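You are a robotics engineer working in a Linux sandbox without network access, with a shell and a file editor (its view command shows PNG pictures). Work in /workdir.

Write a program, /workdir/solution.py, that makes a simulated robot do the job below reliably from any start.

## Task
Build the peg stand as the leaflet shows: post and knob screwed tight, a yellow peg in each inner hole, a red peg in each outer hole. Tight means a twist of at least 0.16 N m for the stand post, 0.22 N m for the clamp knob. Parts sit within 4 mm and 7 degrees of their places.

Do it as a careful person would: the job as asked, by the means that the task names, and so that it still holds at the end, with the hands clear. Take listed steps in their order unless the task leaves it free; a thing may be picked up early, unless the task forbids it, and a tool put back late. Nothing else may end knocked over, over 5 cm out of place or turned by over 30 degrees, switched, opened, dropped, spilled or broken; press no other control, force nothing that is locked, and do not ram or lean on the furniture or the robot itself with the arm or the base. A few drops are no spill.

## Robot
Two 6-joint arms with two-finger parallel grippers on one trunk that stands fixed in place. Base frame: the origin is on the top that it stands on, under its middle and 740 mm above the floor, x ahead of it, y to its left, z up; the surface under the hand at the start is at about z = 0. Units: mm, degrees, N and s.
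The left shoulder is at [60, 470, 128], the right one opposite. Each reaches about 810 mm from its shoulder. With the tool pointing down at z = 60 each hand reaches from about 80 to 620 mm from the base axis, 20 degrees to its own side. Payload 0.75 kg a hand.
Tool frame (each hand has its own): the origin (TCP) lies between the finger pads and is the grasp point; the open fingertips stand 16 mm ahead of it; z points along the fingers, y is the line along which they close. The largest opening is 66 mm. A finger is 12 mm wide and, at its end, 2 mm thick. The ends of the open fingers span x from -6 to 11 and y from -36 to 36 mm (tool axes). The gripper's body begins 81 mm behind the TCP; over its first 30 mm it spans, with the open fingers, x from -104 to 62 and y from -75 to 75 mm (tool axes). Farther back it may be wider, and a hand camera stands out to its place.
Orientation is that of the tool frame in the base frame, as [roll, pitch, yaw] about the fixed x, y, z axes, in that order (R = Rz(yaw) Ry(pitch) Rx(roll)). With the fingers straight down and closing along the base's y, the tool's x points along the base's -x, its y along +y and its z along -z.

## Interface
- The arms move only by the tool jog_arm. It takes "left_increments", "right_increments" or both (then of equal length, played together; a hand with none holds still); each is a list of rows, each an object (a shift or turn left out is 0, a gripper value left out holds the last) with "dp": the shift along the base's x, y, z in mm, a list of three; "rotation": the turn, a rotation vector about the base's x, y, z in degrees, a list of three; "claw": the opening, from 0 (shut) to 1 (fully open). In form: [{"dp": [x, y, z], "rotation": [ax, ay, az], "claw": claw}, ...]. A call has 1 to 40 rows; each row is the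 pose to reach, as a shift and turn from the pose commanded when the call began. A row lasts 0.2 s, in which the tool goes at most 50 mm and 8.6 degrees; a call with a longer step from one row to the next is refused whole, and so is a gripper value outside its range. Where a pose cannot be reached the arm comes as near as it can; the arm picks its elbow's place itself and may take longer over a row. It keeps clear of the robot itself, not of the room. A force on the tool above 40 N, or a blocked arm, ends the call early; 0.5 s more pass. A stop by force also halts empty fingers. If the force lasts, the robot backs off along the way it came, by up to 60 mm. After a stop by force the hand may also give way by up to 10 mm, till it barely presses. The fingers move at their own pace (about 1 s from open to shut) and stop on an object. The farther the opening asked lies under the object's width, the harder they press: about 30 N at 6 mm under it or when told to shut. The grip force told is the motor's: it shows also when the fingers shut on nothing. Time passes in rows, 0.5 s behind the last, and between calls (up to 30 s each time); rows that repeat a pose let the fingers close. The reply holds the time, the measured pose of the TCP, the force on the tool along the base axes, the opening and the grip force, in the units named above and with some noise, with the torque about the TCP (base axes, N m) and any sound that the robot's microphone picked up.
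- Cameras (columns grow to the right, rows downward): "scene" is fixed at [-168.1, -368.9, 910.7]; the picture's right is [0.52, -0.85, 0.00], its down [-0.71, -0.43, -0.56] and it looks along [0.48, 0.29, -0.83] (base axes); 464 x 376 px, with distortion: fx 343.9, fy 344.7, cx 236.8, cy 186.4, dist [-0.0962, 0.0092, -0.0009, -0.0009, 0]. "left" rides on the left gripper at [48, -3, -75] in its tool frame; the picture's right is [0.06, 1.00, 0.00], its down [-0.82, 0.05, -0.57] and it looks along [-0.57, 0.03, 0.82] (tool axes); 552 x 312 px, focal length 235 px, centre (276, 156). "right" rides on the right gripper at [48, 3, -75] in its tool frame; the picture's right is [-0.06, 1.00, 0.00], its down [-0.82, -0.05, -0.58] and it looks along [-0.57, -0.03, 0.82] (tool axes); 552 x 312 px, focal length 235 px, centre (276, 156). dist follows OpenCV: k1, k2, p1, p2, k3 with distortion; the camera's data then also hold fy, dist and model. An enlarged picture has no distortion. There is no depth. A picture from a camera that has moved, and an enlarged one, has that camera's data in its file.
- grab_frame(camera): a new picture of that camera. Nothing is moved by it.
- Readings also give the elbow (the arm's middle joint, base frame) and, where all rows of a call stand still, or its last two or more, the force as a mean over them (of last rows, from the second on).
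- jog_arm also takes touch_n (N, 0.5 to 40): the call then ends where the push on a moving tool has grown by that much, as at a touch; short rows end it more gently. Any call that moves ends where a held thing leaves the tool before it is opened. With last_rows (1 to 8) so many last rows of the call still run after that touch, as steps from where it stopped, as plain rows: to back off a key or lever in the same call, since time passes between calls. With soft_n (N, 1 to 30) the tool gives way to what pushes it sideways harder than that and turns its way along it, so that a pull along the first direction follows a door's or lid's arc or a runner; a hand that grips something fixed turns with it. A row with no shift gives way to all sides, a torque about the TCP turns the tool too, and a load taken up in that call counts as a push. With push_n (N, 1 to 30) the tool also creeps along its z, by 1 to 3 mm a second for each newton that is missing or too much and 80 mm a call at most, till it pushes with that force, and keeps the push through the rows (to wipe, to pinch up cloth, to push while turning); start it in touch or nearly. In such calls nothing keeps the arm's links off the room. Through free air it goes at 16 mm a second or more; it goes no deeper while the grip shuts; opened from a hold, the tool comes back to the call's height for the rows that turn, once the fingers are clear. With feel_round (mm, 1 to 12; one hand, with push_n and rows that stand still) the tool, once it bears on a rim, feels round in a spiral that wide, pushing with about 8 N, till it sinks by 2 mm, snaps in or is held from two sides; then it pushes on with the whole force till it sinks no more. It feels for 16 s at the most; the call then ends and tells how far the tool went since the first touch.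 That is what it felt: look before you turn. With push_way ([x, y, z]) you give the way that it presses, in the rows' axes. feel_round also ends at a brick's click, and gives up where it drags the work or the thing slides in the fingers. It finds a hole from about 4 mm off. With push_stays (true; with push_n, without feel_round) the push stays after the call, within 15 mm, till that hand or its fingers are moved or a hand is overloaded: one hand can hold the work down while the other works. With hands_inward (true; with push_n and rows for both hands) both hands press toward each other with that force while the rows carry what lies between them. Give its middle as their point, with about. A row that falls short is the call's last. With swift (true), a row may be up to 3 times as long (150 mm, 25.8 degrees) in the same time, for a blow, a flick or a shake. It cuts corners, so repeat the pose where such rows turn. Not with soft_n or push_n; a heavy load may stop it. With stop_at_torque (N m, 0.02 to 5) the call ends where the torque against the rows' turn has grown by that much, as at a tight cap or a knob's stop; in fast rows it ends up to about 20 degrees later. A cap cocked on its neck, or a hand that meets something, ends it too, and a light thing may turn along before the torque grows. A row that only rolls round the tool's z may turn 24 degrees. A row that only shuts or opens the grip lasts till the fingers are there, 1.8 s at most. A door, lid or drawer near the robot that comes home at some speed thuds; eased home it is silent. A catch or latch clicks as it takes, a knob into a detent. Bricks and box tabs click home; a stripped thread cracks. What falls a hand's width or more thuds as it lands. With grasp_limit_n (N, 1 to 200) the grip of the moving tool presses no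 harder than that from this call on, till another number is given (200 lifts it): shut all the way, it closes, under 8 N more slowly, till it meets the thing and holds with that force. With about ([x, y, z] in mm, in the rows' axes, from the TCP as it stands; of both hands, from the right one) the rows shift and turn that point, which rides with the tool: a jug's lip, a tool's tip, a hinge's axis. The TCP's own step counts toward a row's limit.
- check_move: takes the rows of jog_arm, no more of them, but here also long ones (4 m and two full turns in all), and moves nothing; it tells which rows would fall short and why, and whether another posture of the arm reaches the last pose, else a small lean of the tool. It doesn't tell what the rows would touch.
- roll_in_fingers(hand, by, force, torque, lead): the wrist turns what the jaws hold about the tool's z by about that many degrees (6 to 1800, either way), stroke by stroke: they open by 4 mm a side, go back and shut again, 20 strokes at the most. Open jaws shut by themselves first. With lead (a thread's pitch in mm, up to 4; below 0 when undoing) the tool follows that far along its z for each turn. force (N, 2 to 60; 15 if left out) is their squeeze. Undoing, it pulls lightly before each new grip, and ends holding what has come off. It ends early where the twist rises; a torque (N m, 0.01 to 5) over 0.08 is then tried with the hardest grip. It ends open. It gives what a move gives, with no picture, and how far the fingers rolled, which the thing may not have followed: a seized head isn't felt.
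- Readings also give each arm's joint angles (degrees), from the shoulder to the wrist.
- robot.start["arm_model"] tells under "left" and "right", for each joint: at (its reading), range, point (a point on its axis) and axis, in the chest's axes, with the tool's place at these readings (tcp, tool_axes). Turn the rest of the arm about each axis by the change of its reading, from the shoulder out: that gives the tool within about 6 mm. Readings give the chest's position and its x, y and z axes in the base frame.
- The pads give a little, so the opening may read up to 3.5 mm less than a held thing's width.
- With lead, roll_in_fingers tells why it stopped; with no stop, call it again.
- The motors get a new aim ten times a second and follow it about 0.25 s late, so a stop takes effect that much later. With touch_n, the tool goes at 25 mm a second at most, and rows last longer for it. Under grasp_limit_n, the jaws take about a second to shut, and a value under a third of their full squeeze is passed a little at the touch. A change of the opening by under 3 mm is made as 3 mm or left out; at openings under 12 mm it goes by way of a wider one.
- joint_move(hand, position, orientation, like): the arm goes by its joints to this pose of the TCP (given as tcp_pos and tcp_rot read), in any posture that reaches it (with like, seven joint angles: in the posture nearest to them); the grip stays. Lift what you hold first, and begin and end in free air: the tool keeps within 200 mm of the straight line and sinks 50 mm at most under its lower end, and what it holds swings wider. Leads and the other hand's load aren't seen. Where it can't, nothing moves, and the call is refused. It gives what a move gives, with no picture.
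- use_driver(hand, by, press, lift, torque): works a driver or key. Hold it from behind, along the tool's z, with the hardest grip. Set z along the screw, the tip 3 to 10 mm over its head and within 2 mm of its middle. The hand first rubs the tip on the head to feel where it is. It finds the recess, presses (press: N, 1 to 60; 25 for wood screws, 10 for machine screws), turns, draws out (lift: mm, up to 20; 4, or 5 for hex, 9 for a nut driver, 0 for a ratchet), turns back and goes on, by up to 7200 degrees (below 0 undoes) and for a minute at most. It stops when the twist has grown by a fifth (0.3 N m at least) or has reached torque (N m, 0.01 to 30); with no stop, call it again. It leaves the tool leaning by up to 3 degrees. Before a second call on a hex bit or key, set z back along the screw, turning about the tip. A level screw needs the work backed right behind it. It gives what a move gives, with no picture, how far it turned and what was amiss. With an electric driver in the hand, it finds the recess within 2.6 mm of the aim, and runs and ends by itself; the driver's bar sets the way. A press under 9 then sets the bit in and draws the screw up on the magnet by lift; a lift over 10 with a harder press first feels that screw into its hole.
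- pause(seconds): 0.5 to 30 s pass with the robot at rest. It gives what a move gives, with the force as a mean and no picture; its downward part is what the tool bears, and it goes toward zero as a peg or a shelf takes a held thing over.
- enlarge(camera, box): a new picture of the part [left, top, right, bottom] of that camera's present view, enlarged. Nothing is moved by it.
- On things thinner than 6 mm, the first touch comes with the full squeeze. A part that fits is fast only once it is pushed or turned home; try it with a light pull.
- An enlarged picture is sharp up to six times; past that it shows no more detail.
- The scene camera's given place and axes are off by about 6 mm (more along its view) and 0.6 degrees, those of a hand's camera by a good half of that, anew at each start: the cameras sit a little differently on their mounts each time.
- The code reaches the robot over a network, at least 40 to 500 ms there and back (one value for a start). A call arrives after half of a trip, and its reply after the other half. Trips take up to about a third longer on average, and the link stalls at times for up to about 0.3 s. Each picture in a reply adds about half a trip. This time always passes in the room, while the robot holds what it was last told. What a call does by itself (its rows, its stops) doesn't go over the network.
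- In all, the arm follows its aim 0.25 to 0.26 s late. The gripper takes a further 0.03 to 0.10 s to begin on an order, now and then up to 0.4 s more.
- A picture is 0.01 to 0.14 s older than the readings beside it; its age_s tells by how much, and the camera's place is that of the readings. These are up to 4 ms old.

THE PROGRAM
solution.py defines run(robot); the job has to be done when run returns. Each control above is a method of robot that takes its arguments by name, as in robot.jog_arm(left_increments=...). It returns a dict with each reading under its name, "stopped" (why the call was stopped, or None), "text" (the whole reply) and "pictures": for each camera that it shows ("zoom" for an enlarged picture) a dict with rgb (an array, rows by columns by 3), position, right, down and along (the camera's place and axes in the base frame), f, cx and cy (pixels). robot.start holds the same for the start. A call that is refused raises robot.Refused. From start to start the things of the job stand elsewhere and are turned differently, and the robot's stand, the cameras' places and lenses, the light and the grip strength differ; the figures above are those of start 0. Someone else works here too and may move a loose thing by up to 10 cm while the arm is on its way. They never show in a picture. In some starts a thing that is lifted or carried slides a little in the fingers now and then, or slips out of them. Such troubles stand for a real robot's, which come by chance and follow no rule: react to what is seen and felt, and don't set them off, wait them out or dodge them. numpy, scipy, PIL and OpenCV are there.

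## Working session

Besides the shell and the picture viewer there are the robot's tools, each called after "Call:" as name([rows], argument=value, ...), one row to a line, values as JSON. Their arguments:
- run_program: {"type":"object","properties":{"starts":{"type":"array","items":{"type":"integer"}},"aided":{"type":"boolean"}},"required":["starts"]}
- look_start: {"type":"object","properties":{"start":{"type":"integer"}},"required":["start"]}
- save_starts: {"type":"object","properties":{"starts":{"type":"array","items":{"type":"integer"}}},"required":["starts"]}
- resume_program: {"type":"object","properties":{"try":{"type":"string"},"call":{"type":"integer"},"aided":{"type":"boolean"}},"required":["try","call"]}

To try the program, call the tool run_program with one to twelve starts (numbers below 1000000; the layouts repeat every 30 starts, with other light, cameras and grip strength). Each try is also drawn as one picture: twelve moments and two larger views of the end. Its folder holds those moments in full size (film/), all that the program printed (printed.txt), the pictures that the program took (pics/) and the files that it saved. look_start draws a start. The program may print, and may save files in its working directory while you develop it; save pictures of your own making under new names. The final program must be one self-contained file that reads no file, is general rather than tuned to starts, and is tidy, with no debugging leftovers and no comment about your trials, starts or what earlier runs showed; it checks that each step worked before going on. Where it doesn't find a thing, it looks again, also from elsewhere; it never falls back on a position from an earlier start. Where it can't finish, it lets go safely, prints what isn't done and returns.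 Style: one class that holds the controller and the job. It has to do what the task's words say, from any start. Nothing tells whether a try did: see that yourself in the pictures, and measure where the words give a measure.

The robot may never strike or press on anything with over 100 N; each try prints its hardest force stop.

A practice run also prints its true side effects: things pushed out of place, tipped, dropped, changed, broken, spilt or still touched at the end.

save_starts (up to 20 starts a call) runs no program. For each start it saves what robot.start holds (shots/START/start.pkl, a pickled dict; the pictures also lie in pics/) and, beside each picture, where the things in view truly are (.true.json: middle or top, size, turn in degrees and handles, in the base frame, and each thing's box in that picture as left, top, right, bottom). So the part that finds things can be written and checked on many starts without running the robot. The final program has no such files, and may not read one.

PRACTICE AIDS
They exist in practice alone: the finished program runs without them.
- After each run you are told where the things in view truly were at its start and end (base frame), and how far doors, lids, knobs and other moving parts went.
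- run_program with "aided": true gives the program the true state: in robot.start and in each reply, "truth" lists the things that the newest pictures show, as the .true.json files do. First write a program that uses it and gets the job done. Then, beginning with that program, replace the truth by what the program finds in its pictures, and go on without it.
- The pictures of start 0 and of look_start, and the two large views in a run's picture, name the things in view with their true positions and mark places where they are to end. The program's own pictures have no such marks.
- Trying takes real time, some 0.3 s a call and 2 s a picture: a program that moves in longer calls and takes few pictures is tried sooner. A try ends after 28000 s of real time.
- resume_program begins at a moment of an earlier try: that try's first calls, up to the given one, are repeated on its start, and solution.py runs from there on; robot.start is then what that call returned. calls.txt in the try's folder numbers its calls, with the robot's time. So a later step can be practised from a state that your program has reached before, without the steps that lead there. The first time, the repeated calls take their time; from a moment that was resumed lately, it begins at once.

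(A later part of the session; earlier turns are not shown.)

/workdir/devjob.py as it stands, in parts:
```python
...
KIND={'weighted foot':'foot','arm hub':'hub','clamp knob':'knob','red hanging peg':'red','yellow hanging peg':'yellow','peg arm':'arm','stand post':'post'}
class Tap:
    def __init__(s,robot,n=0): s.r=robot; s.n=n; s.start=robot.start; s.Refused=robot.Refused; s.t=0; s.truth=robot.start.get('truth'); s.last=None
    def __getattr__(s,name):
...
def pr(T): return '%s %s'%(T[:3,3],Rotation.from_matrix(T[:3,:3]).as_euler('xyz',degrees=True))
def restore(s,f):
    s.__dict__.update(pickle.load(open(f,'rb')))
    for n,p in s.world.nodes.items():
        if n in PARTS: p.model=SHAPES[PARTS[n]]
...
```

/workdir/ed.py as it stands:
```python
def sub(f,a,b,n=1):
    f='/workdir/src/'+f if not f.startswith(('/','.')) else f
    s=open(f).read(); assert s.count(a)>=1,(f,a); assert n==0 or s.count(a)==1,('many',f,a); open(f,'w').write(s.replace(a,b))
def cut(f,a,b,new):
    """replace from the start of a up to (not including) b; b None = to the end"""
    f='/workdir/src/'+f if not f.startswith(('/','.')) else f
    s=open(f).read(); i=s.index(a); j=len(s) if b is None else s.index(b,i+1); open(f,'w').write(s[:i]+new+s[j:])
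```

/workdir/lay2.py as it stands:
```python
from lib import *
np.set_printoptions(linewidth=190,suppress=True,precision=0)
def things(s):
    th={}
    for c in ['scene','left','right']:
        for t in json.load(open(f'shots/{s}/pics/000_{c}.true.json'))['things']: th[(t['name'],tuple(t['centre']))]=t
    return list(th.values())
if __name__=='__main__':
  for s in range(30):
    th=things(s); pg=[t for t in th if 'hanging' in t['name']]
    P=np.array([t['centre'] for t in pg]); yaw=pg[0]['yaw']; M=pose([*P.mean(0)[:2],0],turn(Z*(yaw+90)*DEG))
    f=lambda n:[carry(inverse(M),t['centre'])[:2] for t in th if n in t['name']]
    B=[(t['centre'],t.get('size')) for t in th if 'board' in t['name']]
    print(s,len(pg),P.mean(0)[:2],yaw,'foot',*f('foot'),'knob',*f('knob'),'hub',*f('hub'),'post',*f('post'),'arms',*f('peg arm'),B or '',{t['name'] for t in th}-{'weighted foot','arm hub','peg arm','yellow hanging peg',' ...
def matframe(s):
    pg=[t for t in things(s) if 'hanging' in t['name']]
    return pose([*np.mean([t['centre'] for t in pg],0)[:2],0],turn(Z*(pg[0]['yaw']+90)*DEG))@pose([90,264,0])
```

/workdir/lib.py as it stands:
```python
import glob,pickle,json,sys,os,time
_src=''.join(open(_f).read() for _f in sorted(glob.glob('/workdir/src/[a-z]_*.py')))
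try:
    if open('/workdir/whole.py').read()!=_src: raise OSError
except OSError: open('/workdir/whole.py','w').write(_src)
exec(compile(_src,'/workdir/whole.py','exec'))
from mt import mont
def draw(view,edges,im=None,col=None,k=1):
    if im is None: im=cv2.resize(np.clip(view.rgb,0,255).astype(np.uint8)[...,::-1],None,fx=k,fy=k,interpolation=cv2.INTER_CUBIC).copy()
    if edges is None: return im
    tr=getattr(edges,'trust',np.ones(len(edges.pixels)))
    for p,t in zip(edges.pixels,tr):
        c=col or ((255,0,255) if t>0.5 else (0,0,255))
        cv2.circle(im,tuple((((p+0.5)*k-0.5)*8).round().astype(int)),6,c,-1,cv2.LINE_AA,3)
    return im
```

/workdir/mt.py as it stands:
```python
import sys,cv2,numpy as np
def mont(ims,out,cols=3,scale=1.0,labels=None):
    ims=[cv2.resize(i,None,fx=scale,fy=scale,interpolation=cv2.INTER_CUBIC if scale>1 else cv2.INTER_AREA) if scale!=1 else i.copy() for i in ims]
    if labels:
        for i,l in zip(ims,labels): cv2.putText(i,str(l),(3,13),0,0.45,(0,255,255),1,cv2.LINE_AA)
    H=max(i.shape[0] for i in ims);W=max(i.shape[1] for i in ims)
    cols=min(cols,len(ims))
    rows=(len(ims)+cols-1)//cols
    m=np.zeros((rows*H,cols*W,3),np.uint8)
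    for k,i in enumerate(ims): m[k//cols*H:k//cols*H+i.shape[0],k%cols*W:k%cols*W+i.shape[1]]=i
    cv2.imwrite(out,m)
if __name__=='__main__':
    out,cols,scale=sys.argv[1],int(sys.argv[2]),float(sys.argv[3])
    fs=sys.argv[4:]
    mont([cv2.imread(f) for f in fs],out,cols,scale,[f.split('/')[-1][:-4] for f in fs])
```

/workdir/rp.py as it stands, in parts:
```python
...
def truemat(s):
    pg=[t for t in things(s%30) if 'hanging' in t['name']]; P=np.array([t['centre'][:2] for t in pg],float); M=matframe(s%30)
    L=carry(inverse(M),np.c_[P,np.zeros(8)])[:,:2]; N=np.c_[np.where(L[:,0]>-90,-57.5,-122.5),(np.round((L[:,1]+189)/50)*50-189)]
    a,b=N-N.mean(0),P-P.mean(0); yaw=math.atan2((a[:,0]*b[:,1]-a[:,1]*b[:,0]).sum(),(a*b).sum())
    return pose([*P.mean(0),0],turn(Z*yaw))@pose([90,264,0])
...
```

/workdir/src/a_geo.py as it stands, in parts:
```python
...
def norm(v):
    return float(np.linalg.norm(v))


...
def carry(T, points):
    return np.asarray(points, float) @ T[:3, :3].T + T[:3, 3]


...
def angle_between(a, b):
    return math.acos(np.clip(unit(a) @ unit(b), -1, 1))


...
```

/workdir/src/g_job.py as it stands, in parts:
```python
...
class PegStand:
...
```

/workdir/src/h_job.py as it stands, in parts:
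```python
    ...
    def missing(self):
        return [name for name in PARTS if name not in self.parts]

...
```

Call:
run_program(starts=[31,32,33,36,39,40,41,48,50,51,52,54])

```text
start 31: the program ran to its end; ended at 36 s after 26 calls; force stops 0; side effects: none; picture: runs/025_start31/film.png
truly, at the start (base frame, mm): weighted foot middle [199.0, -18.0, 28.0], turned -123.0 degrees; arm hub middle [455.0, -13.0, 25.0], turned -59.0 degrees; peg arm middle [273.0, 253.0, 27.0], turned -100.0 degrees; yellow hanging peg middle [208.0, -184.0, 46.0], turned -100.0 degrees; red hanging peg middle [191.0, -282.0, 46.0], turned -100.0 degrees; peg arm middle [332.0, 243.0, 27.0], turned -100.0 degrees; yellow hanging peg middle [264.0, -244.0, 46.0], turned -100.0 degrees; red hanging peg middle [200.0, -233.0, 46.0], turned -100.0 degrees; peg arm middle [391.0, 233.0, 27.0], turned -100.0 degrees; yellow hanging peg middle [247.0, -343.0, 46.0], turned -100.0 degrees; red hanging peg middle [272.0, -195.0, 46.0], turned -100.0 degrees; peg arm middle [508.0, 306.0, 14.0], turned 30.0 degrees; yellow hanging peg middle [183.0, -332.0, 46.0], turned -100.0 degrees; red hanging peg middle [255.0, -293.0, 46.0], turned -100.0 degrees; stand post middle [498.0, -140.0, 19.0], turned 92.0 degrees; clamp knob middle [372.0, -293.0, 18.0], turned -100.0 degrees
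truly, at the end (base frame, mm): weighted foot middle [199.0, -18.0, 28.0], turned -123.0 degrees; arm hub middle [455.0, -13.0, 25.0], turned -59.0 degrees; peg arm middle [273.0, 253.0, 27.0], turned -100.0 degrees; yellow hanging peg middle [208.0, -184.0, 46.0], turned -100.0 degrees; red hanging peg middle [191.0, -282.0, 46.0], turned -100.0 degrees; peg arm middle [332.0, 243.0, 27.0], turned -100.0 degrees; yellow hanging peg middle [264.0, -244.0, 46.0], turned -100.0 degrees; red hanging peg middle [200.0, -233.0, 46.0], turned -100.0 degrees; peg arm middle [391.0, 233.0, 27.0], turned -100.0 degrees; yellow hanging peg middle [247.0, -343.0, 46.0], turned -100.0 degrees; red hanging peg middle [272.0, -195.0, 46.0], turned -100.0 degrees; peg arm middle [508.0, 306.0, 14.0], turned 30.0 degrees; yellow hanging peg middle [183.0, -332.0, 46.0], turned -100.0 degrees; red hanging peg middle [255.0, -293.0, 46.0], turned -100.0 degrees; stand post middle [498.0, -140.0, 19.0], turned 92.0 degrees; clamp knob middle [372.0, -293.0, 18.0], turned -100.0 degrees

start 32: the program ran to its end; ended at 38 s after 26 calls; force stops 0; side effects: none; picture: runs/025_start32/film.png
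truly, at the start (base frame, mm): weighted foot middle [236.0, -33.0, 28.0], turned 31.0 degrees; arm hub middle [418.0, 104.0, 25.0], turned 91.0 degrees; peg arm middle [254.0, 304.0, 20.0], turned 100.0 degrees; yellow hanging peg middle [272.0, -197.0, 46.0], turned -89.0 degrees; red hanging peg middle [274.0, -297.0, 46.0], turned -89.0 degrees; peg arm middle [315.0, 246.0, 27.0], turned -89.0 degrees; yellow hanging peg middle [338.0, -245.0, 46.0], turned -89.0 degrees; red hanging peg middle [273.0, -247.0, 46.0], turned -89.0 degrees; peg arm middle [375.0, 247.0, 27.0], turned -89.0 degrees; yellow hanging peg middle [340.0, -345.0, 46.0], turned -89.0 degrees; red hanging peg middle [337.0, -195.0, 46.0], turned -89.0 degrees; peg arm middle [461.0, 243.0, 25.0], turned -125.0 degrees; yellow hanging peg middle [275.0, -347.0, 46.0], turned -89.0 degrees; red hanging peg middle [339.0, -295.0, 46.0], turned -89.0 degrees; stand post middle [553.0, -66.0, 19.0], turned -99.0 degrees; clamp knob middle [454.0, -274.0, 18.0], turned -89.0 degrees
truly, at the end (base frame, mm): weighted foot middle [236.0, -33.0, 28.0], turned 31.0 degrees; arm hub middle [418.0, 104.0, 25.0], turned 91.0 degrees; peg arm middle [254.0, 304.0, 20.0], turned 100.0 degrees; yellow hanging peg middle [272.0, -197.0, 46.0], turned -89.0 degrees; red hanging peg middle [274.0, -297.0, 46.0], turned -89.0 degrees; peg arm middle [315.0, 246.0, 27.0], turned -89.0 degrees; yellow hanging peg middle [338.0, -245.0, 46.0], turned -89.0 degrees; red hanging peg middle [273.0, -247.0, 46.0], turned -89.0 degrees; peg arm middle [375.0, 247.0, 27.0], turned -89.0 degrees; yellow hanging peg middle [340.0, -345.0, 46.0], turned -89.0 degrees; red hanging peg middle [337.0, -195.0, 46.0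], turned -89.0 degrees; peg arm middle [461.0, 243.0, 25.0], turned -125.0 degrees; yellow hanging peg middle [275.0, -347.0, 46.0], turned -89.0 degrees; red hanging peg middle [339.0, -295.0, 46.0], turned -89.0 degrees; stand post middle [553.0, -66.0, 19.0], turned -99.0 degrees; clamp knob middle [454.0, -274.0, 18.0], turned -89.0 degrees

start 33: the program ran to its end; ended at 37 s after 26 calls; force stops 0; side effects: none; picture: runs/025_start33/film.png
truly, at the start (base frame, mm): weighted foot middle [197.0, -5.0, 28.0], turned 35.0 degrees; arm hub middle [393.0, -96.0, 25.0], turned 71.0 degrees; peg arm middle [250.0, 288.0, 27.0], turned -80.0 degrees; yellow hanging peg middle [164.0, -161.0, 46.0], turned -104.0 degrees; red hanging peg middle [141.0, -258.0, 46.0], turned -104.0 degrees; peg arm middle [316.0, 257.0, 27.0], turned -104.0 degrees; yellow hanging peg middle [216.0, -225.0, 46.0], turned -104.0 degrees; red hanging peg middle [153.0, -209.0, 46.0], turned -104.0 degrees; peg arm middle [374.0, 243.0, 27.0], turned -104.0 degrees; yellow hanging peg middle [192.0, -322.0, 46.0], turned -104.0 degrees; red hanging peg middle [227.0, -176.0, 46.0], turned -104.0 degrees; peg arm middle [477.0, 323.0, 11.0], turned 91.0 degrees; yellow hanging peg middle [129.0, -307.0, 46.0], turned -104.0 degrees; red hanging peg middle [204.0, -273.0, 46.0], turned -104.0 degrees; stand post middle [455.0, -132.0, 20.0], turned 93.0 degrees; clamp knob middle [268.0, -271.0, 18.0], turned -88.0 degrees
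truly, at the end (base frame, mm): weighted foot middle [197.0, -5.0, 28.0], turned 35.0 degrees; arm hub middle [393.0, -96.0, 25.0], turned 71.0 degrees; peg arm middle [250.0, 288.0, 27.0], turned -80.0 degrees; yellow hanging peg middle [164.0, -161.0, 46.0], turned -104.0 degrees; red hanging peg middle [141.0, -258.0, 46.0], turned -104.0 degrees; peg arm middle [316.0, 257.0, 27.0], turned -104.0 degrees; yellow hanging peg middle [216.0, -225.0, 46.0], turned -104.0 degrees; red hanging peg middle [153.0, -209.0, 46.0], turned -104.0 degrees; peg arm middle [374.0, 243.0, 27.0], turned -104.0 degrees; yellow hanging peg middle [192.0, -322.0, 46.0], turned -104.0 degrees; red hanging peg middle [227.0, -176.0, 46.0], turned -104.0 degrees; peg arm middle [477.0, 323.0, 11.0], turned 91.0 degrees; yellow hanging peg middle [129.0, -307.0, 46.0], turned -104.0 degrees; red hanging peg middle [204.0, -273.0, 46.0], turned -104.0 degrees; stand post middle [455.0, -132.0, 20.0], turned 93.0 degrees; clamp knob middle [268.0, -271.0, 18.0], turned -88.0 degrees

start 36: the program ran to its end; ended at 49 s after 28 calls; force stops 0; side effects: none; picture: runs/025_start36/film.png
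truly, at the start (base frame, mm): weighted foot middle [243.0, 96.0, 28.0], turned -155.0 degrees; arm hub middle [526.0, 120.0, 25.0], turned 95.0 degrees; peg arm middle [203.0, 272.0, 22.0], turned 34.0 degrees; yellow hanging peg middle [272.0, -91.0, 46.0], turned -85.0 degrees; red hanging peg middle [280.0, -190.0, 46.0], turned -85.0 degrees; peg arm middle [282.0, 354.0, 27.0], turned -85.0 degrees; yellow hanging peg middle [341.0, -135.0, 46.0], turned -85.0 degrees; red hanging peg middle [276.0, -140.0, 46.0], turned -85.0 degrees; peg arm middle [342.0, 359.0, 27.0], turned -85.0 degrees; yellow hanging peg middle [350.0, -234.0, 46.0], turned -85.0 degrees; red hanging peg middle [336.0, -85.0, 46.0], turned -85.0 degrees; peg arm middle [444.0, 352.0, 25.0], turned -118.0 degrees; yellow hanging peg middle [285.0, -240.0, 46.0], turned -85.0 degrees; red hanging peg middle [345.0, -184.0, 46.0], turned -85.0 degrees; stand post middle [509.0, 35.0, 19.0], turned 83.0 degrees; clamp knob middle [410.0, -145.0, 18.0], turned -106.0 degrees
truly, at the end (base frame, mm): weighted foot middle [243.0, 96.0, 28.0], turned -155.0 degrees; arm hub middle [526.0, 120.0, 25.0], turned 95.0 degrees; peg arm middle [203.0, 272.0, 22.0], turned 34.0 degrees; yellow hanging peg middle [272.0, -91.0, 46.0], turned -85.0 degrees; red hanging peg middle [280.0, -190.0, 46.0], turned -85.0 degrees; peg arm middle [282.0, 354.0, 27.0], turned -85.0 degrees; yellow hanging peg middle [341.0, -135.0, 46.0], turned -85.0 degrees; red hanging peg middle [276.0, -140.0, 46.0], turned -85.0 degrees; peg arm middle [342.0, 359.0, 27.0], turned -85.0 degrees; yellow hanging peg middle [350.0, -234.0, 46.0], turned -85.0 degrees; red hanging peg middle [336.0, -85.0, 46.0],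 turned -85.0 degrees; peg arm middle [444.0, 352.0, 25.0], turned -118.0 degrees; yellow hanging peg middle [285.0, -240.0, 46.0], turned -85.0 degrees; red hanging peg middle [345.0, -184.0, 46.0], turned -85.0 degrees; stand post middle [509.0, 35.0, 19.0], turned 83.0 degrees; clamp knob middle [410.0, -145.0, 18.0], turned -106.0 degrees

start 39: the program ran to its end; ended at 47 s after 28 calls; force stops 0; side effects: none; picture: runs/025_start39/film.png
truly, at the start (base frame, mm): weighted foot middle [306.0, -56.0, 28.0], turned -1.0 degrees; arm hub middle [525.0, -144.0, 25.0], turned 125.0 degrees; peg arm middle [259.0, 335.0, 10.0], turned -25.0 degrees; yellow hanging peg middle [235.0, -182.0, 46.0], turned -97.0 degrees; red hanging peg middle [223.0, -281.0, 46.0], turned -97.0 degrees; peg arm middle [343.0, 189.0, 25.0], turned -105.0 degrees; yellow hanging peg middle [294.0, -239.0, 46.0], turned -97.0 degrees; red hanging peg middle [229.0, -231.0, 46.0], turned -97.0 degrees; peg arm middle [548.0, 243.0, 15.0], turned -95.0 degrees; yellow hanging peg middle [282.0, -338.0, 46.0], turned -97.0 degrees; red hanging peg middle [299.0, -189.0, 46.0], turned -97.0 degrees; peg arm middle [482.0, 309.0, 25.0], turned -125.0 degrees; yellow hanging peg middle [217.0, -331.0, 46.0], turned -97.0 degrees; red hanging peg middle [288.0, -288.0, 46.0], turned -97.0 degrees; stand post middle [429.0, -144.0, 22.0], turned -166.0 degrees; clamp knob middle [404.0, -282.0, 18.0], turned -97.0 degrees
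truly, at the end (base frame, mm): weighted foot middle [306.0, -56.0, 28.0], turned -1.0 degrees; arm hub middle [525.0, -144.0, 25.0], turned 125.0 degrees; peg arm middle [259.0, 335.0, 10.0], turned -25.0 degrees; yellow hanging peg middle [235.0, -182.0, 46.0], turned -97.0 degrees; red hanging peg middle [223.0, -281.0, 46.0], turned -97.0 degrees; peg arm middle [343.0, 189.0, 25.0], turned -105.0 degrees; yellow hanging peg middle [294.0, -239.0, 46.0], turned -97.0 degrees; red hanging peg middle [229.0, -231.0, 46.0], turned -97.0 degrees; peg arm middle [548.0, 243.0, 15.0], turned -95.0 degrees; yellow hanging peg middle [282.0, -338.0, 46.0], turned -97.0 degrees; red hanging peg middle [299.0, -189.0, 46.0], turned -97.0 degrees; peg arm middle [482.0, 309.0, 25.0], turned -125.0 degrees; yellow hanging peg middle [217.0, -331.0, 46.0], turned -97.0 degrees; red hanging peg middle [288.0, -288.0, 46.0], turned -97.0 degrees; stand post middle [429.0, -144.0, 22.0], turned -166.0 degrees; clamp knob middle [404.0, -282.0, 18.0], turned -97.0 degrees

start 40: the program ran to its end; ended at 38 s after 26 calls; force stops 0; side effects: none; picture: runs/025_start40/film.png
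truly, at the start (base frame, mm): weighted foot middle [219.0, 36.0, 28.0], turned -84.0 degrees; arm hub middle [473.0, -11.0, 25.0], turned 44.0 degrees; peg arm middle [217.0, 338.0, 22.0], turned -49.0 degrees; yellow hanging peg middle [219.0, -167.0, 46.0], turned -94.0 degrees; red hanging peg middle [211.0, -267.0, 46.0], turned -94.0 degrees; peg arm middle [313.0, 253.0, 27.0], turned 80.0 degrees; yellow hanging peg middle [280.0, -222.0, 46.0], turned -94.0 degrees; red hanging peg middle [215.0, -217.0, 46.0], turned -94.0 degrees; peg arm middle [362.0, 264.0, 27.0], turned -94.0 degrees; yellow hanging peg middle [272.0, -322.0, 46.0], turned -94.0 degrees; red hanging peg middle [283.0, -172.0, 46.0], turned -94.0 degrees; peg arm middle [453.0, 225.0, 26.0], turned -128.0 degrees; yellow hanging peg middle [207.0, -317.0, 46.0], turned -94.0 degrees; red hanging peg middle [276.0, -272.0, 46.0], turned -94.0 degrees; stand post middle [474.0, -102.0, 21.0], turned 107.0 degrees; clamp knob middle [411.0, -256.0, 18.0], turned 25.0 degrees
truly, at the end (base frame, mm): weighted foot middle [219.0, 36.0, 28.0], turned -84.0 degrees; arm hub middle [473.0, -11.0, 25.0], turned 44.0 degrees; peg arm middle [217.0, 338.0, 22.0], turned -49.0 degrees; yellow hanging peg middle [219.0, -167.0, 46.0], turned -94.0 degrees; red hanging peg middle [211.0, -267.0, 46.0], turned -94.0 degrees; peg arm middle [313.0, 253.0, 27.0], turned 80.0 degrees; yellow hanging peg middle [280.0, -222.0, 46.0], turned -94.0 degrees; red hanging peg middle [215.0, -217.0, 46.0], turned -94.0 degrees; peg arm middle [362.0, 264.0, 27.0], turned -94.0 degrees; yellow hanging peg middle [272.0, -322.0, 46.0], turned -94.0 degrees; red hanging peg middle [283.0, -172.0, 46.0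], turned -94.0 degrees; peg arm middle [453.0, 225.0, 26.0], turned -128.0 degrees; yellow hanging peg middle [207.0, -317.0, 46.0], turned -94.0 degrees; red hanging peg middle [276.0, -272.0, 46.0], turned -94.0 degrees; stand post middle [474.0, -102.0, 21.0], turned 107.0 degrees; clamp knob middle [411.0, -256.0, 18.0], turned 25.0 degrees

start 41: the program ran to its end; ended at 43 s after 28 calls; force stops 0; side effects: none; picture: runs/025_start41/film.png
truly, at the start (base frame, mm): weighted foot middle [175.0, 26.0, 27.0], turned 110.0 degrees; arm hub middle [479.0, -2.0, 25.0], turned -28.0 degrees; peg arm middle [204.0, 228.0, 23.0], turned -53.0 degrees; yellow hanging peg middle [220.0, -195.0, 46.0], turned -94.0 degrees; red hanging peg middle [212.0, -295.0, 46.0], turned -94.0 degrees; peg arm middle [301.0, 242.0, 27.0], turned -94.0 degrees; yellow hanging peg middle [281.0, -250.0, 46.0], turned -94.0 degrees; red hanging peg middle [216.0, -245.0, 46.0], turned -94.0 degrees; peg arm middle [338.0, 166.0, 26.0], turned 88.0 degrees; yellow hanging peg middle [274.0, -349.0, 46.0], turned -94.0 degrees; red hanging peg middle [284.0, -200.0, 46.0], turned -94.0 degrees; yellow hanging peg middle [209.0, -345.0, 46.0], turned -94.0 degrees; red hanging peg middle [277.0, -300.0, 46.0], turned -94.0 degrees; stand post middle [469.0, -120.0, 21.0], turned -114.0 degrees; clamp knob middle [393.0, -288.0, 18.0], turned -94.0 degrees; peg stand board middle [353.0, -14.0, 27.0], turned -94.0 degrees
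truly, at the end (base frame, mm): weighted foot middle [175.0, 26.0, 27.0], turned 110.0 degrees; arm hub middle [479.0, -2.0, 25.0], turned -28.0 degrees; peg arm middle [204.0, 228.0, 23.0], turned -53.0 degrees; yellow hanging peg middle [220.0, -195.0, 46.0], turned -94.0 degrees; red hanging peg middle [212.0, -295.0, 46.0], turned -94.0 degrees; peg arm middle [301.0, 242.0, 27.0], turned -94.0 degrees; yellow hanging peg middle [281.0, -250.0, 46.0], turned -94.0 degrees; red hanging peg middle [216.0, -245.0, 46.0], turned -94.0 degrees; peg arm middle [338.0, 166.0, 26.0], turned 88.0 degrees; yellow hanging peg middle [274.0, -349.0, 46.0], turned -94.0 degrees; red hanging peg middle [284.0, -200.0, 46.0], turned -94.0 degrees; peg arm middle [497.0, 245.0, 15.0], turned 87.0 degrees; yellow hanging peg middle [209.0, -345.0, 46.0], turned -94.0 degrees; red hanging peg middle [277.0, -300.0, 46.0], turned -94.0 degrees; stand post middle [469.0, -120.0, 21.0], turned -114.0 degrees; clamp knob middle [393.0, -288.0, 18.0], turned -94.0 degrees

start 48: the program ran to its end; ended at 36 s after 26 calls; force stops 0; side effects: none; picture: runs/025_start48/film.png
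truly, at the start (base frame, mm): weighted foot middle [234.0, 3.0, 28.0], turned 67.0 degrees; arm hub middle [422.0, -17.0, 25.0], turned 50.0 degrees; peg arm middle [225.0, 236.0, 10.0], turned -22.0 degrees; yellow hanging peg middle [207.0, -195.0, 46.0], turned -100.0 degrees; red hanging peg middle [191.0, -294.0, 46.0], turned -100.0 degrees; peg arm middle [255.0, 341.0, 12.0], turned 84.0 degrees; yellow hanging peg middle [263.0, -255.0, 46.0], turned -100.0 degrees; red hanging peg middle [199.0, -245.0, 46.0], turned -100.0 degrees; peg arm middle [539.0, 233.0, 15.0], turned 73.0 degrees; yellow hanging peg middle [246.0, -354.0, 46.0], turned -100.0 degrees; red hanging peg middle [271.0, -206.0, 46.0], turned -100.0 degrees; peg arm middle [443.0, 251.0, 26.0], turned -102.0 degrees; yellow hanging peg middle [182.0, -343.0, 46.0], turned -100.0 degrees; red hanging peg middle [255.0, -305.0, 46.0], turned -100.0 degrees; stand post middle [314.0, -221.0, 22.0], turned 166.0 degrees; clamp knob middle [371.0, -304.0, 18.0], turned -100.0 degrees
truly, at the end (base frame, mm): weighted foot middle [234.0, 3.0, 28.0], turned 67.0 degrees; arm hub middle [422.0, -17.0, 25.0], turned 50.0 degrees; peg arm middle [225.0, 236.0, 10.0], turned -22.0 degrees; yellow hanging peg middle [207.0, -195.0, 46.0], turned -100.0 degrees; red hanging peg middle [191.0, -294.0, 46.0], turned -100.0 degrees; peg arm middle [255.0, 341.0, 12.0], turned 84.0 degrees; yellow hanging peg middle [263.0, -255.0, 46.0], turned -100.0 degrees; red hanging peg middle [199.0, -245.0, 46.0], turned -100.0 degrees; peg arm middle [539.0, 233.0, 15.0], turned 73.0 degrees; yellow hanging peg middle [246.0, -354.0, 46.0], turned -100.0 degrees; red hanging peg middle [271.0, -206.0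, 46.0], turned -100.0 degrees; peg arm middle [443.0, 251.0, 26.0], turned -102.0 degrees; yellow hanging peg middle [182.0, -343.0, 46.0], turned -100.0 degrees; red hanging peg middle [255.0, -305.0, 46.0], turned -100.0 degrees; stand post middle [314.0, -221.0, 22.0], turned 166.0 degrees; clamp knob middle [371.0, -304.0, 18.0], turned -100.0 degrees

start 50: the program ran to its end; ended at 40 s after 26 calls; force stops 0; side effects: none; picture: runs/025_start50/film.png
truly, at the start (base frame, mm): weighted foot middle [276.0, -2.0, 28.0], turned -9.0 degrees; arm hub middle [472.0, 184.0, 25.0], turned 79.0 degrees; peg arm middle [194.0, 201.0, 26.0], turned 79.0 degrees; yellow hanging peg middle [209.0, -160.0, 46.0], turned -92.0 degrees; red hanging peg middle [206.0, -260.0, 46.0], turned -92.0 degrees; peg arm middle [272.0, 279.0, 27.0], turned -92.0 degrees; yellow hanging peg middle [273.0, -212.0, 46.0], turned -92.0 degrees; red hanging peg middle [208.0, -210.0, 46.0], turned -92.0 degrees; peg arm middle [332.0, 278.0, 27.0], turned -92.0 degrees; yellow hanging peg middle [270.0, -312.0, 46.0], turned -92.0 degrees; red hanging peg middle [274.0, -162.0, 46.0], turned -92.0 degrees; peg arm middle [400.0, 300.0, 27.0], turned -103.0 degrees; yellow hanging peg middle [205.0, -310.0, 46.0], turned -92.0 degrees; red hanging peg middle [271.0, -262.0, 46.0], turned -92.0 degrees; stand post middle [482.0, -65.0, 20.0], turned 112.0 degrees; clamp knob middle [347.0, -243.0, 18.0], turned -125.0 degrees
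truly, at the end (base frame, mm): weighted foot middle [276.0, -2.0, 28.0], turned -9.0 degrees; arm hub middle [472.0, 184.0, 25.0], turned 79.0 degrees; peg arm middle [194.0, 201.0, 26.0], turned 79.0 degrees; yellow hanging peg middle [209.0, -160.0, 46.0], turned -92.0 degrees; red hanging peg middle [206.0, -260.0, 46.0], turned -92.0 degrees; peg arm middle [272.0, 279.0, 27.0], turned -92.0 degrees; yellow hanging peg middle [273.0, -212.0, 46.0], turned -92.0 degrees; red hanging peg middle [208.0, -210.0, 46.0], turned -92.0 degrees; peg arm middle [332.0, 278.0, 27.0], turned -92.0 degrees; yellow hanging peg middle [270.0, -312.0, 46.0], turned -92.0 degrees; red hanging peg middle [274.0, -162.0, 46.0], turned -92.0 degrees; peg arm middle [400.0, 300.0, 27.0], turned -103.0 degrees; yellow hanging peg middle [205.0, -310.0, 46.0], turned -92.0 degrees; red hanging peg middle [271.0, -262.0, 46.0], turned -92.0 degrees; stand post middle [482.0, -65.0, 20.0], turned 112.0 degrees; clamp knob middle [347.0, -243.0, 18.0], turned -125.0 degrees

start 51: the program ran to its end; ended at 57 s after 28 calls; force stops 0; side effects: none; picture: runs/025_start51/film.png
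truly, at the start (base frame, mm): weighted foot middle [252.0, 52.0, 28.0], turned 125.0 degrees; arm hub middle [546.0, -92.0, 25.0], turned 56.0 degrees; peg arm middle [217.0, 304.0, 27.0], turned -106.0 degrees; yellow hanging peg middle [279.0, -167.0, 46.0], turned -85.0 degrees; red hanging peg middle [287.0, -267.0, 46.0], turned -85.0 degrees; peg arm middle [294.0, 277.0, 27.0], turned -85.0 degrees; yellow hanging peg middle [348.0, -212.0, 46.0], turned -85.0 degrees; red hanging peg middle [283.0, -217.0, 46.0], turned -85.0 degrees; peg arm middle [354.0, 281.0, 27.0], turned -85.0 degrees; yellow hanging peg middle [356.0, -312.0, 46.0], turned -85.0 degrees; red hanging peg middle [344.0, -162.0, 46.0], turned -85.0 degrees; yellow hanging peg middle [291.0, -317.0, 46.0], turned -85.0 degrees; red hanging peg middle [352.0, -262.0, 46.0], turned -85.0 degrees; stand post middle [437.0, -143.0, 22.0], turned 15.0 degrees; clamp knob middle [400.0, -228.0, 18.0], turned -77.0 degrees; peg stand board middle [384.0, 31.0, 27.0], turned -85.0 degrees
truly, at the end (base frame, mm): weighted foot middle [252.0, 52.0, 28.0], turned 125.0 degrees; arm hub middle [546.0, -92.0, 25.0], turned 56.0 degrees; peg arm middle [217.0, 304.0, 27.0], turned -106.0 degrees; yellow hanging peg middle [279.0, -167.0, 46.0], turned -85.0 degrees; red hanging peg middle [287.0, -267.0, 46.0], turned -85.0 degrees; peg arm middle [294.0, 277.0, 27.0], turned -85.0 degrees; yellow hanging peg middle [348.0, -212.0, 46.0], turned -85.0 degrees; red hanging peg middle [283.0, -217.0, 46.0], turned -85.0 degrees; peg arm middle [354.0, 281.0, 27.0], turned -85.0 degrees; yellow hanging peg middle [356.0, -312.0, 46.0], turned -85.0 degrees; red hanging peg middle [344.0, -162.0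, 46.0], turned -85.0 degrees; peg arm middle [477.0, 337.0, 22.0], turned -143.0 degrees; yellow hanging peg middle [291.0, -317.0, 46.0], turned -85.0 degrees; red hanging peg middle [352.0, -262.0, 46.0], turned -85.0 degrees; stand post middle [437.0, -143.0, 22.0], turned 15.0 degrees; clamp knob middle [400.0, -228.0, 18.0], turned -77.0 degrees

start 52: the program ran to its end; ended at 48 s after 28 calls; force stops 0; side effects: none; picture: runs/025_start52/film.png
truly, at the start (base frame, mm): weighted foot middle [216.0, -28.0, 28.0], turned -19.0 degrees; arm hub middle [380.0, 46.0, 25.0], turned 150.0 degrees; peg arm middle [324.0, 130.0, 15.0], turned 16.0 degrees; yellow hanging peg middle [282.0, -188.0, 46.0], turned -86.0 degrees; red hanging peg middle [288.0, -288.0, 46.0], turned -86.0 degrees; peg arm middle [247.0, 313.0, 10.0], turned -8.0 degrees; yellow hanging peg middle [350.0, -234.0, 46.0], turned -86.0 degrees; red hanging peg middle [285.0, -238.0, 46.0], turned -86.0 degrees; peg arm middle [364.0, 259.0, 27.0], turned -86.0 degrees; yellow hanging peg middle [356.0, -334.0, 46.0], turned -86.0 degrees; red hanging peg middle [347.0, -184.0, 46.0], turned -86.0 degrees; peg arm middle [424.0, 263.0, 27.0], turned -86.0 degrees; yellow hanging peg middle [291.0, -338.0, 46.0], turned -86.0 degrees; red hanging peg middle [353.0, -284.0, 46.0], turned -86.0 degrees; stand post middle [547.0, -57.0, 19.0], turned -17.0 degrees; clamp knob middle [466.0, -257.0, 18.0], turned -86.0 degrees
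truly, at the end (base frame, mm): weighted foot middle [216.0, -28.0, 28.0], turned -19.0 degrees; arm hub middle [380.0, 46.0, 25.0], turned 150.0 degrees; peg arm middle [324.0, 130.0, 15.0], turned 16.0 degrees; yellow hanging peg middle [282.0, -188.0, 46.0], turned -86.0 degrees; red hanging peg middle [288.0, -288.0, 46.0], turned -86.0 degrees; peg arm middle [247.0, 313.0, 10.0], turned -8.0 degrees; yellow hanging peg middle [350.0, -234.0, 46.0], turned -86.0 degrees; red hanging peg middle [285.0, -238.0, 46.0], turned -86.0 degrees; peg arm middle [364.0, 259.0, 27.0], turned -86.0 degrees; yellow hanging peg middle [356.0, -334.0, 46.0], turned -86.0 degrees; red hanging peg middle [347.0, -184.0, 46.0], turned -86.0 degrees; peg arm middle [424.0, 263.0, 27.0], turned -86.0 degrees; yellow hanging peg middle [291.0, -338.0, 46.0], turned -86.0 degrees; red hanging peg middle [353.0, -284.0, 46.0], turned -86.0 degrees; stand post middle [547.0, -57.0, 19.0], turned -17.0 degrees; clamp knob middle [466.0, -257.0, 18.0], turned -86.0 degrees

start 54: the program ran to its end; ended at 48 s after 26 calls; force stops 0; side effects: none; picture: runs/025_start54/film.png
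truly, at the start (base frame, mm): weighted foot middle [225.0, 28.0, 28.0], turned -126.0 degrees; arm hub middle [515.0, -56.0, 25.0], turned -137.0 degrees; peg arm middle [259.0, 273.0, 27.0], turned -95.0 degrees; yellow hanging peg middle [226.0, -167.0, 46.0], turned -95.0 degrees; red hanging peg middle [217.0, -267.0, 46.0], turned -95.0 degrees; peg arm middle [320.0, 317.0, 26.0], turned -97.0 degrees; yellow hanging peg middle [286.0, -223.0, 46.0], turned -95.0 degrees; red hanging peg middle [222.0, -217.0, 46.0], turned -95.0 degrees; peg arm middle [526.0, 283.0, 15.0], turned 65.0 degrees; yellow hanging peg middle [277.0, -323.0, 46.0], turned -95.0 degrees; red hanging peg middle [291.0, -174.0, 46.0], turned -95.0 degrees; peg arm middle [404.0, 316.0, 26.0], turned -68.0 degrees; yellow hanging peg middle [212.0, -317.0, 46.0], turned -95.0 degrees; red hanging peg middle [282.0, -273.0, 46.0], turned -95.0 degrees; stand post middle [335.0, -187.0, 22.0], turned 86.0 degrees; clamp knob middle [398.0, -264.0, 18.0], turned -95.0 degrees
truly, at the end (base frame, mm): weighted foot middle [225.0, 28.0, 28.0], turned -126.0 degrees; arm hub middle [515.0, -56.0, 25.0], turned -137.0 degrees; peg arm middle [259.0, 273.0, 27.0], turned -95.0 degrees; yellow hanging peg middle [226.0, -167.0, 46.0], turned -95.0 degrees; red hanging peg middle [217.0, -267.0, 46.0], turned -95.0 degrees; peg arm middle [320.0, 317.0, 26.0], turned -97.0 degrees; yellow hanging peg middle [286.0, -223.0, 46.0], turned -95.0 degrees; red hanging peg middle [222.0, -217.0, 46.0], turned -95.0 degrees; peg arm middle [526.0, 283.0, 15.0], turned 65.0 degrees; yellow hanging peg middle [277.0, -323.0, 46.0], turned -95.0 degrees; red hanging peg middle [291.0, -174.0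, 46.0], turned -95.0 degrees; peg arm middle [404.0, 316.0, 26.0], turned -68.0 degrees; yellow hanging peg middle [212.0, -317.0, 46.0], turned -95.0 degrees; red hanging peg middle [282.0, -273.0, 46.0], turned -95.0 degrees; stand post middle [335.0, -187.0, 22.0], turned 86.0 degrees; clamp knob middle [398.0, -264.0, 18.0], turned -95.0 degrees
```

```bash
cd /workdir; cat > t7.py <<'EOF'
from rp import *
from devjob import restore
for f in sorted(glob.glob('runs/%s_*/ck_survey.pkl'%sys.argv[1])):
    s=int(f.split('start')[1].split('/')[0]); j=PegStand.__new__(PegStand); restore(j,f); M=truemat(s); bad=[]
    for n in j.parts:
        kind=PARTS[n]; T=M@j.at(n,'mat'); c=carry(T,SHAPES[kind].middle); tr=[x for x in things(s%30) if KIND.get(x['name'])==kind]
        x=min(tr,key=lambda x:norm(x['centre']-c)); e=norm(x['centre']-c); dt=angle_between(T[:3,2],Z)/DEG-x['tilt']
        if e>5 or abs(dt)>5: bad.append('%s %.0fmm %.0fdeg'%(n,e,dt))
    print(s,j.n,j.missing() or '',bad or '', 'mat err',(j.mat[:3,3]-M[:3,3]))
    os.system(f'cp {f} v/state{s%30}.pkl')
EOF
python t7.py 025; cat runs/025_start51/log.txt | cut -c1-170; ls v/state*
```

```text
31 26   mat err [0.8 4.2 0. ]
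32 26   mat err [5.3 1.3 0. ]
33 26   mat err [-0.7  1.1 -0. ]
36 28  ['post 5mm -0deg'] mat err [ 2.1 -2.2  0. ]
39 28   mat err [ 0.8  1.  -0. ]
40 26   mat err [-2.4 -0.8  0. ]
41 28   mat err [ 2.7 -0.1  0. ]
48 26  ['arm 1 21mm 0deg', 'arm 2 20mm 0deg', 'arm 3 20mm 3deg', 'arm 4 19mm 2deg', 'foot 6mm 1deg', 'hub 14mm 1deg'] mat err [14.3 -3.3  0. ]
50 26   mat err [-3.8  2.  -0. ]
51 28   mat err [-1.3  3.9  0. ]
52 28   mat err [2.5 3.1 0. ]
54 26   mat err [-6.8 -4.5 -0. ]
[7 12s]   see l f392 chi 6 leftF:85
[9 17s]   see l f392 chi 2 leftF:87
[11 20s]   see l f392 chi 1 leftF:86
[13 24s]   see l f392 chi 5 leftF:86
[18 39s]   see r f392 chi 6 rightF:87
[20 43s]   see r f392 chi 2 rightF:88
[22 46s]   see r f392 chi 0 rightF:87
[24 50s]   see r f392 chi 2 rightF:87
[28 55s]   see s f615 chi 3 
[28 55s]   see s f851 chi 2 
[28 55s] checkpoint survey call 28
v/state0.pkl
v/state1.pkl
v/state10.pkl
v/state11.pkl
v/state12.pkl
v/state13.pkl
v/state14.pkl
v/state15.pkl
v/state16.pkl
v/state17.pkl
v/state18.pkl
v/state19.pkl
v/state2.pkl
v/state20.pkl
v/state21.pkl
v/state22.pkl
v/state23.pkl
v/state24.pkl
v/state26.pkl
v/state3.pkl
v/state4.pkl
v/state5.pkl
v/state6.pkl
v/state7.pkl
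v/state8.pkl
v/state9.pkl
```

```bash
cd /workdir; cat runs/025_start48/log.txt | cut -c1-170; python - <<'EOF'
from rp import *
from devjob import restore,pr
j=PegStand.__new__(PegStand); restore(j,'runs/025_start48/ck_survey.pkl'); print(pr(j.at('mat')),pr(truemat(48)))
for n in j.parts:
    c=carry(j.at(n),SHAPES[PARTS[n]].middle); x=min([x for x in things(18) if KIND.get(x['name'])==PARTS[n]],key=lambda x:norm(x['centre']-c)); print(n,c-x['centre'],carry(j.at(n,'mat'),SHAPES[PARTS[n]].middle))
EOF
python mt.py v/m.png 4 0.7 runs/025_start48/o/*.jpg
```

```text
[6 6s]   see r f392 chi 6 rightF:88
[8 10s]   see r f392 chi 2 rightF:85
[10 12s]   see r f392 chi 0 rightF:89
[12 16s]   see r f392 chi 2 rightF:87
[16 24s]   see l f392 chi 6 leftF:11
[18 27s]   see l f392 chi 4 leftF:61
[20 29s]   see l f392 chi 3 leftF:69
[22 32s]   see l f392 chi 1 leftF:58
[26 36s]   see s f693 chi 7 
[26 36s]   see s f835 chi 6 
[26 36s] checkpoint survey call 26
[373.6 -31.9   0. ] [ 0.   0.  -9.8] [358.4 -28.4   0. ] [ 0.   0.  -9.3]
post [14.5 -1.3  0.4] [ -12.  -195.3   22.4]
knob [13.3 -2.8 -0.8] [  58.4 -268.9   17.2]
yellow 1 [11.8 -2.2  0.4] [ -57.9 -339.2   46.4]
yellow 2 [12.6 -2.3  0.4] [ -58.2 -238.8   46.4]
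yellow 3 [13.5 -1.2 -0.1] [-122.9 -188.    45.9]
yellow 4 [11.5 -2.1  0.1] [-123.1 -339.1   46.1]
red 1 [13.7 -1.   0.5] [ -57.8 -187.8   46.5]
red 2 [13.  -1.3  0.1] [-122.8 -237.8   46.1]
red 3 [11.7 -1.7  0.7] [ -58.7 -288.    46.7]
red 4 [12.2 -1.6  0.2] [-123.  -288.9   46.2]
arm 1 [-1.9  1.3 -3.4] [-183.6  348.     8.6]
arm 2 [-1.7 -0.8  5. ] [-193.7  237.5   14.9]
arm 3 [-1.8 -1.5  4.8] [116.1 288.4  19.8]
arm 4 [ 0.7 -0.6  8. ] [ 20.9 290.1  34. ]
foot [10.6 -1.2  2.8] [-132.9   11.2   30.8]
hub [ 1.4 -0.7  1.8] [46.6 22.5 26.8]
```

View /workdir/v/m.png

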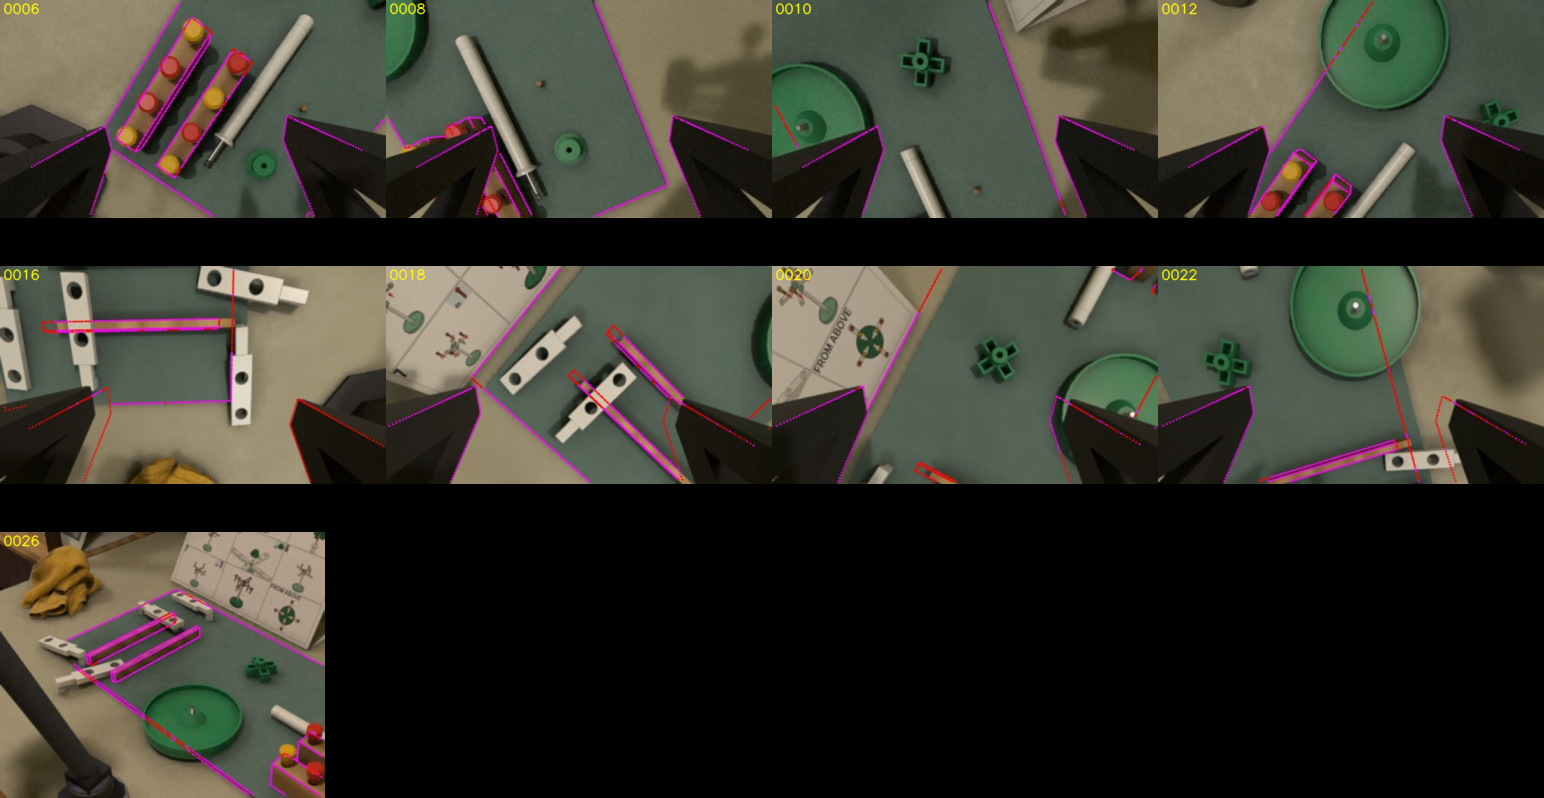

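```bash
cd /workdir; ls runs/025_start48 runs/025_start48/pics | head -40; cat runs/025_start48/pics/005*.json; head -8 runs/025_start48/calls.txt | cut -c1-200; du -sh runs; df -h . | tail -1
```

```text
runs/025_start48:
calls.pkl
calls.txt
ck_survey.pkl
film
film.png
leads.pkl
log.txt
o
pics
printed.txt
solution.py

runs/025_start48/pics:
000_left.json
000_left.png
000_right.json
000_right.png
000_scene.json
000_scene.png
001_zoom.json
001_zoom.png
006_zoom.json
006_zoom.png
007_zoom.json
007_zoom.png
009_zoom.json
009_zoom.png
012_zoom.json
012_zoom.png
014_zoom.json
014_zoom.png
018_zoom.json
018_zoom.png
019_zoom.json
019_zoom.png
022_zoom.json
022_zoom.png
024_zoom.json
024_zoom.png
1 0.1 s enlarge
2 1.8 s jog_arm
3 3.0 s jog_arm
4 6.4 s jog_arm
5 6.5 s enlarge
6 6.7 s enlarge
7 10.0 s jog_arm
8 10.1 s enlarge
890M	runs
/dev/vda        252G  2.7G   79G   4% /cat: 'runs/025_start48/pics/005*.json': No such file or directory
```

```bash
cd /workdir; cat runs/025_start48/pics/006_zoom.json; echo; cat runs/025_start48/pics/000_left.json; python - <<'EOF'
from ed import *
sub('./devjob.py','''s.truth=robot.start.get('truth'); s.last=None''','''s.truth=robot.start.get('truth'); s.last=None; pickle.dump(robot.start,open('start.pkl','wb')) if not hasattr(robot,'replay') else 0''')
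EOF
```

```text
{"position": [261.7, -299.0, 423.3], "right": [0.89, 0.4551, -0.0239], "down": [0.4471, -0.8616, 0.2405], "along": [0.0889, -0.2247, -0.9704], "f": 235.0, "cx": 276.0, "cy": 156.0, "age_s": 0.118}
{"position": [350.8, 465.0, 345.7], "right": [-0.0608, 0.9981, 0.003], "down": [0.8288, 0.0487, 0.5575], "along": [0.5563, 0.0364, -0.8302], "f": 235.0, "cx": 276.0, "cy": 156.0, "age_s": 0.126}
```

Call:
save_starts(starts=[31,32,33,36,39,40,41,48,50,51,52,54])

```text
shots/31: start.pkl, pics/000_scene.true.json, pics/000_right.true.json, pics/000_left.true.json
shots/32: start.pkl, pics/000_scene.true.json, pics/000_right.true.json, pics/000_left.true.json
shots/33: start.pkl, pics/000_scene.true.json, pics/000_right.true.json, pics/000_left.true.json
shots/36: start.pkl, pics/000_scene.true.json, pics/000_right.true.json, pics/000_left.true.json
shots/39: start.pkl, pics/000_scene.true.json, pics/000_right.true.json, pics/000_left.true.json
shots/40: start.pkl, pics/000_scene.true.json, pics/000_right.true.json, pics/000_left.true.json
shots/41: start.pkl, pics/000_scene.true.json, pics/000_right.true.json, pics/000_left.true.json
shots/48: start.pkl, pics/000_scene.true.json, pics/000_right.true.json, pics/000_left.true.json
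shots/50: start.pkl, pics/000_scene.true.json, pics/000_right.true.json, pics/000_left.true.json
shots/51: start.pkl, pics/000_scene.true.json, pics/000_right.true.json, pics/000_left.true.json
shots/52: start.pkl, pics/000_scene.true.json, pics/000_right.true.json, pics/000_left.true.json
shots/54: start.pkl, pics/000_scene.true.json, pics/000_right.true.json, pics/000_left.true.json
```

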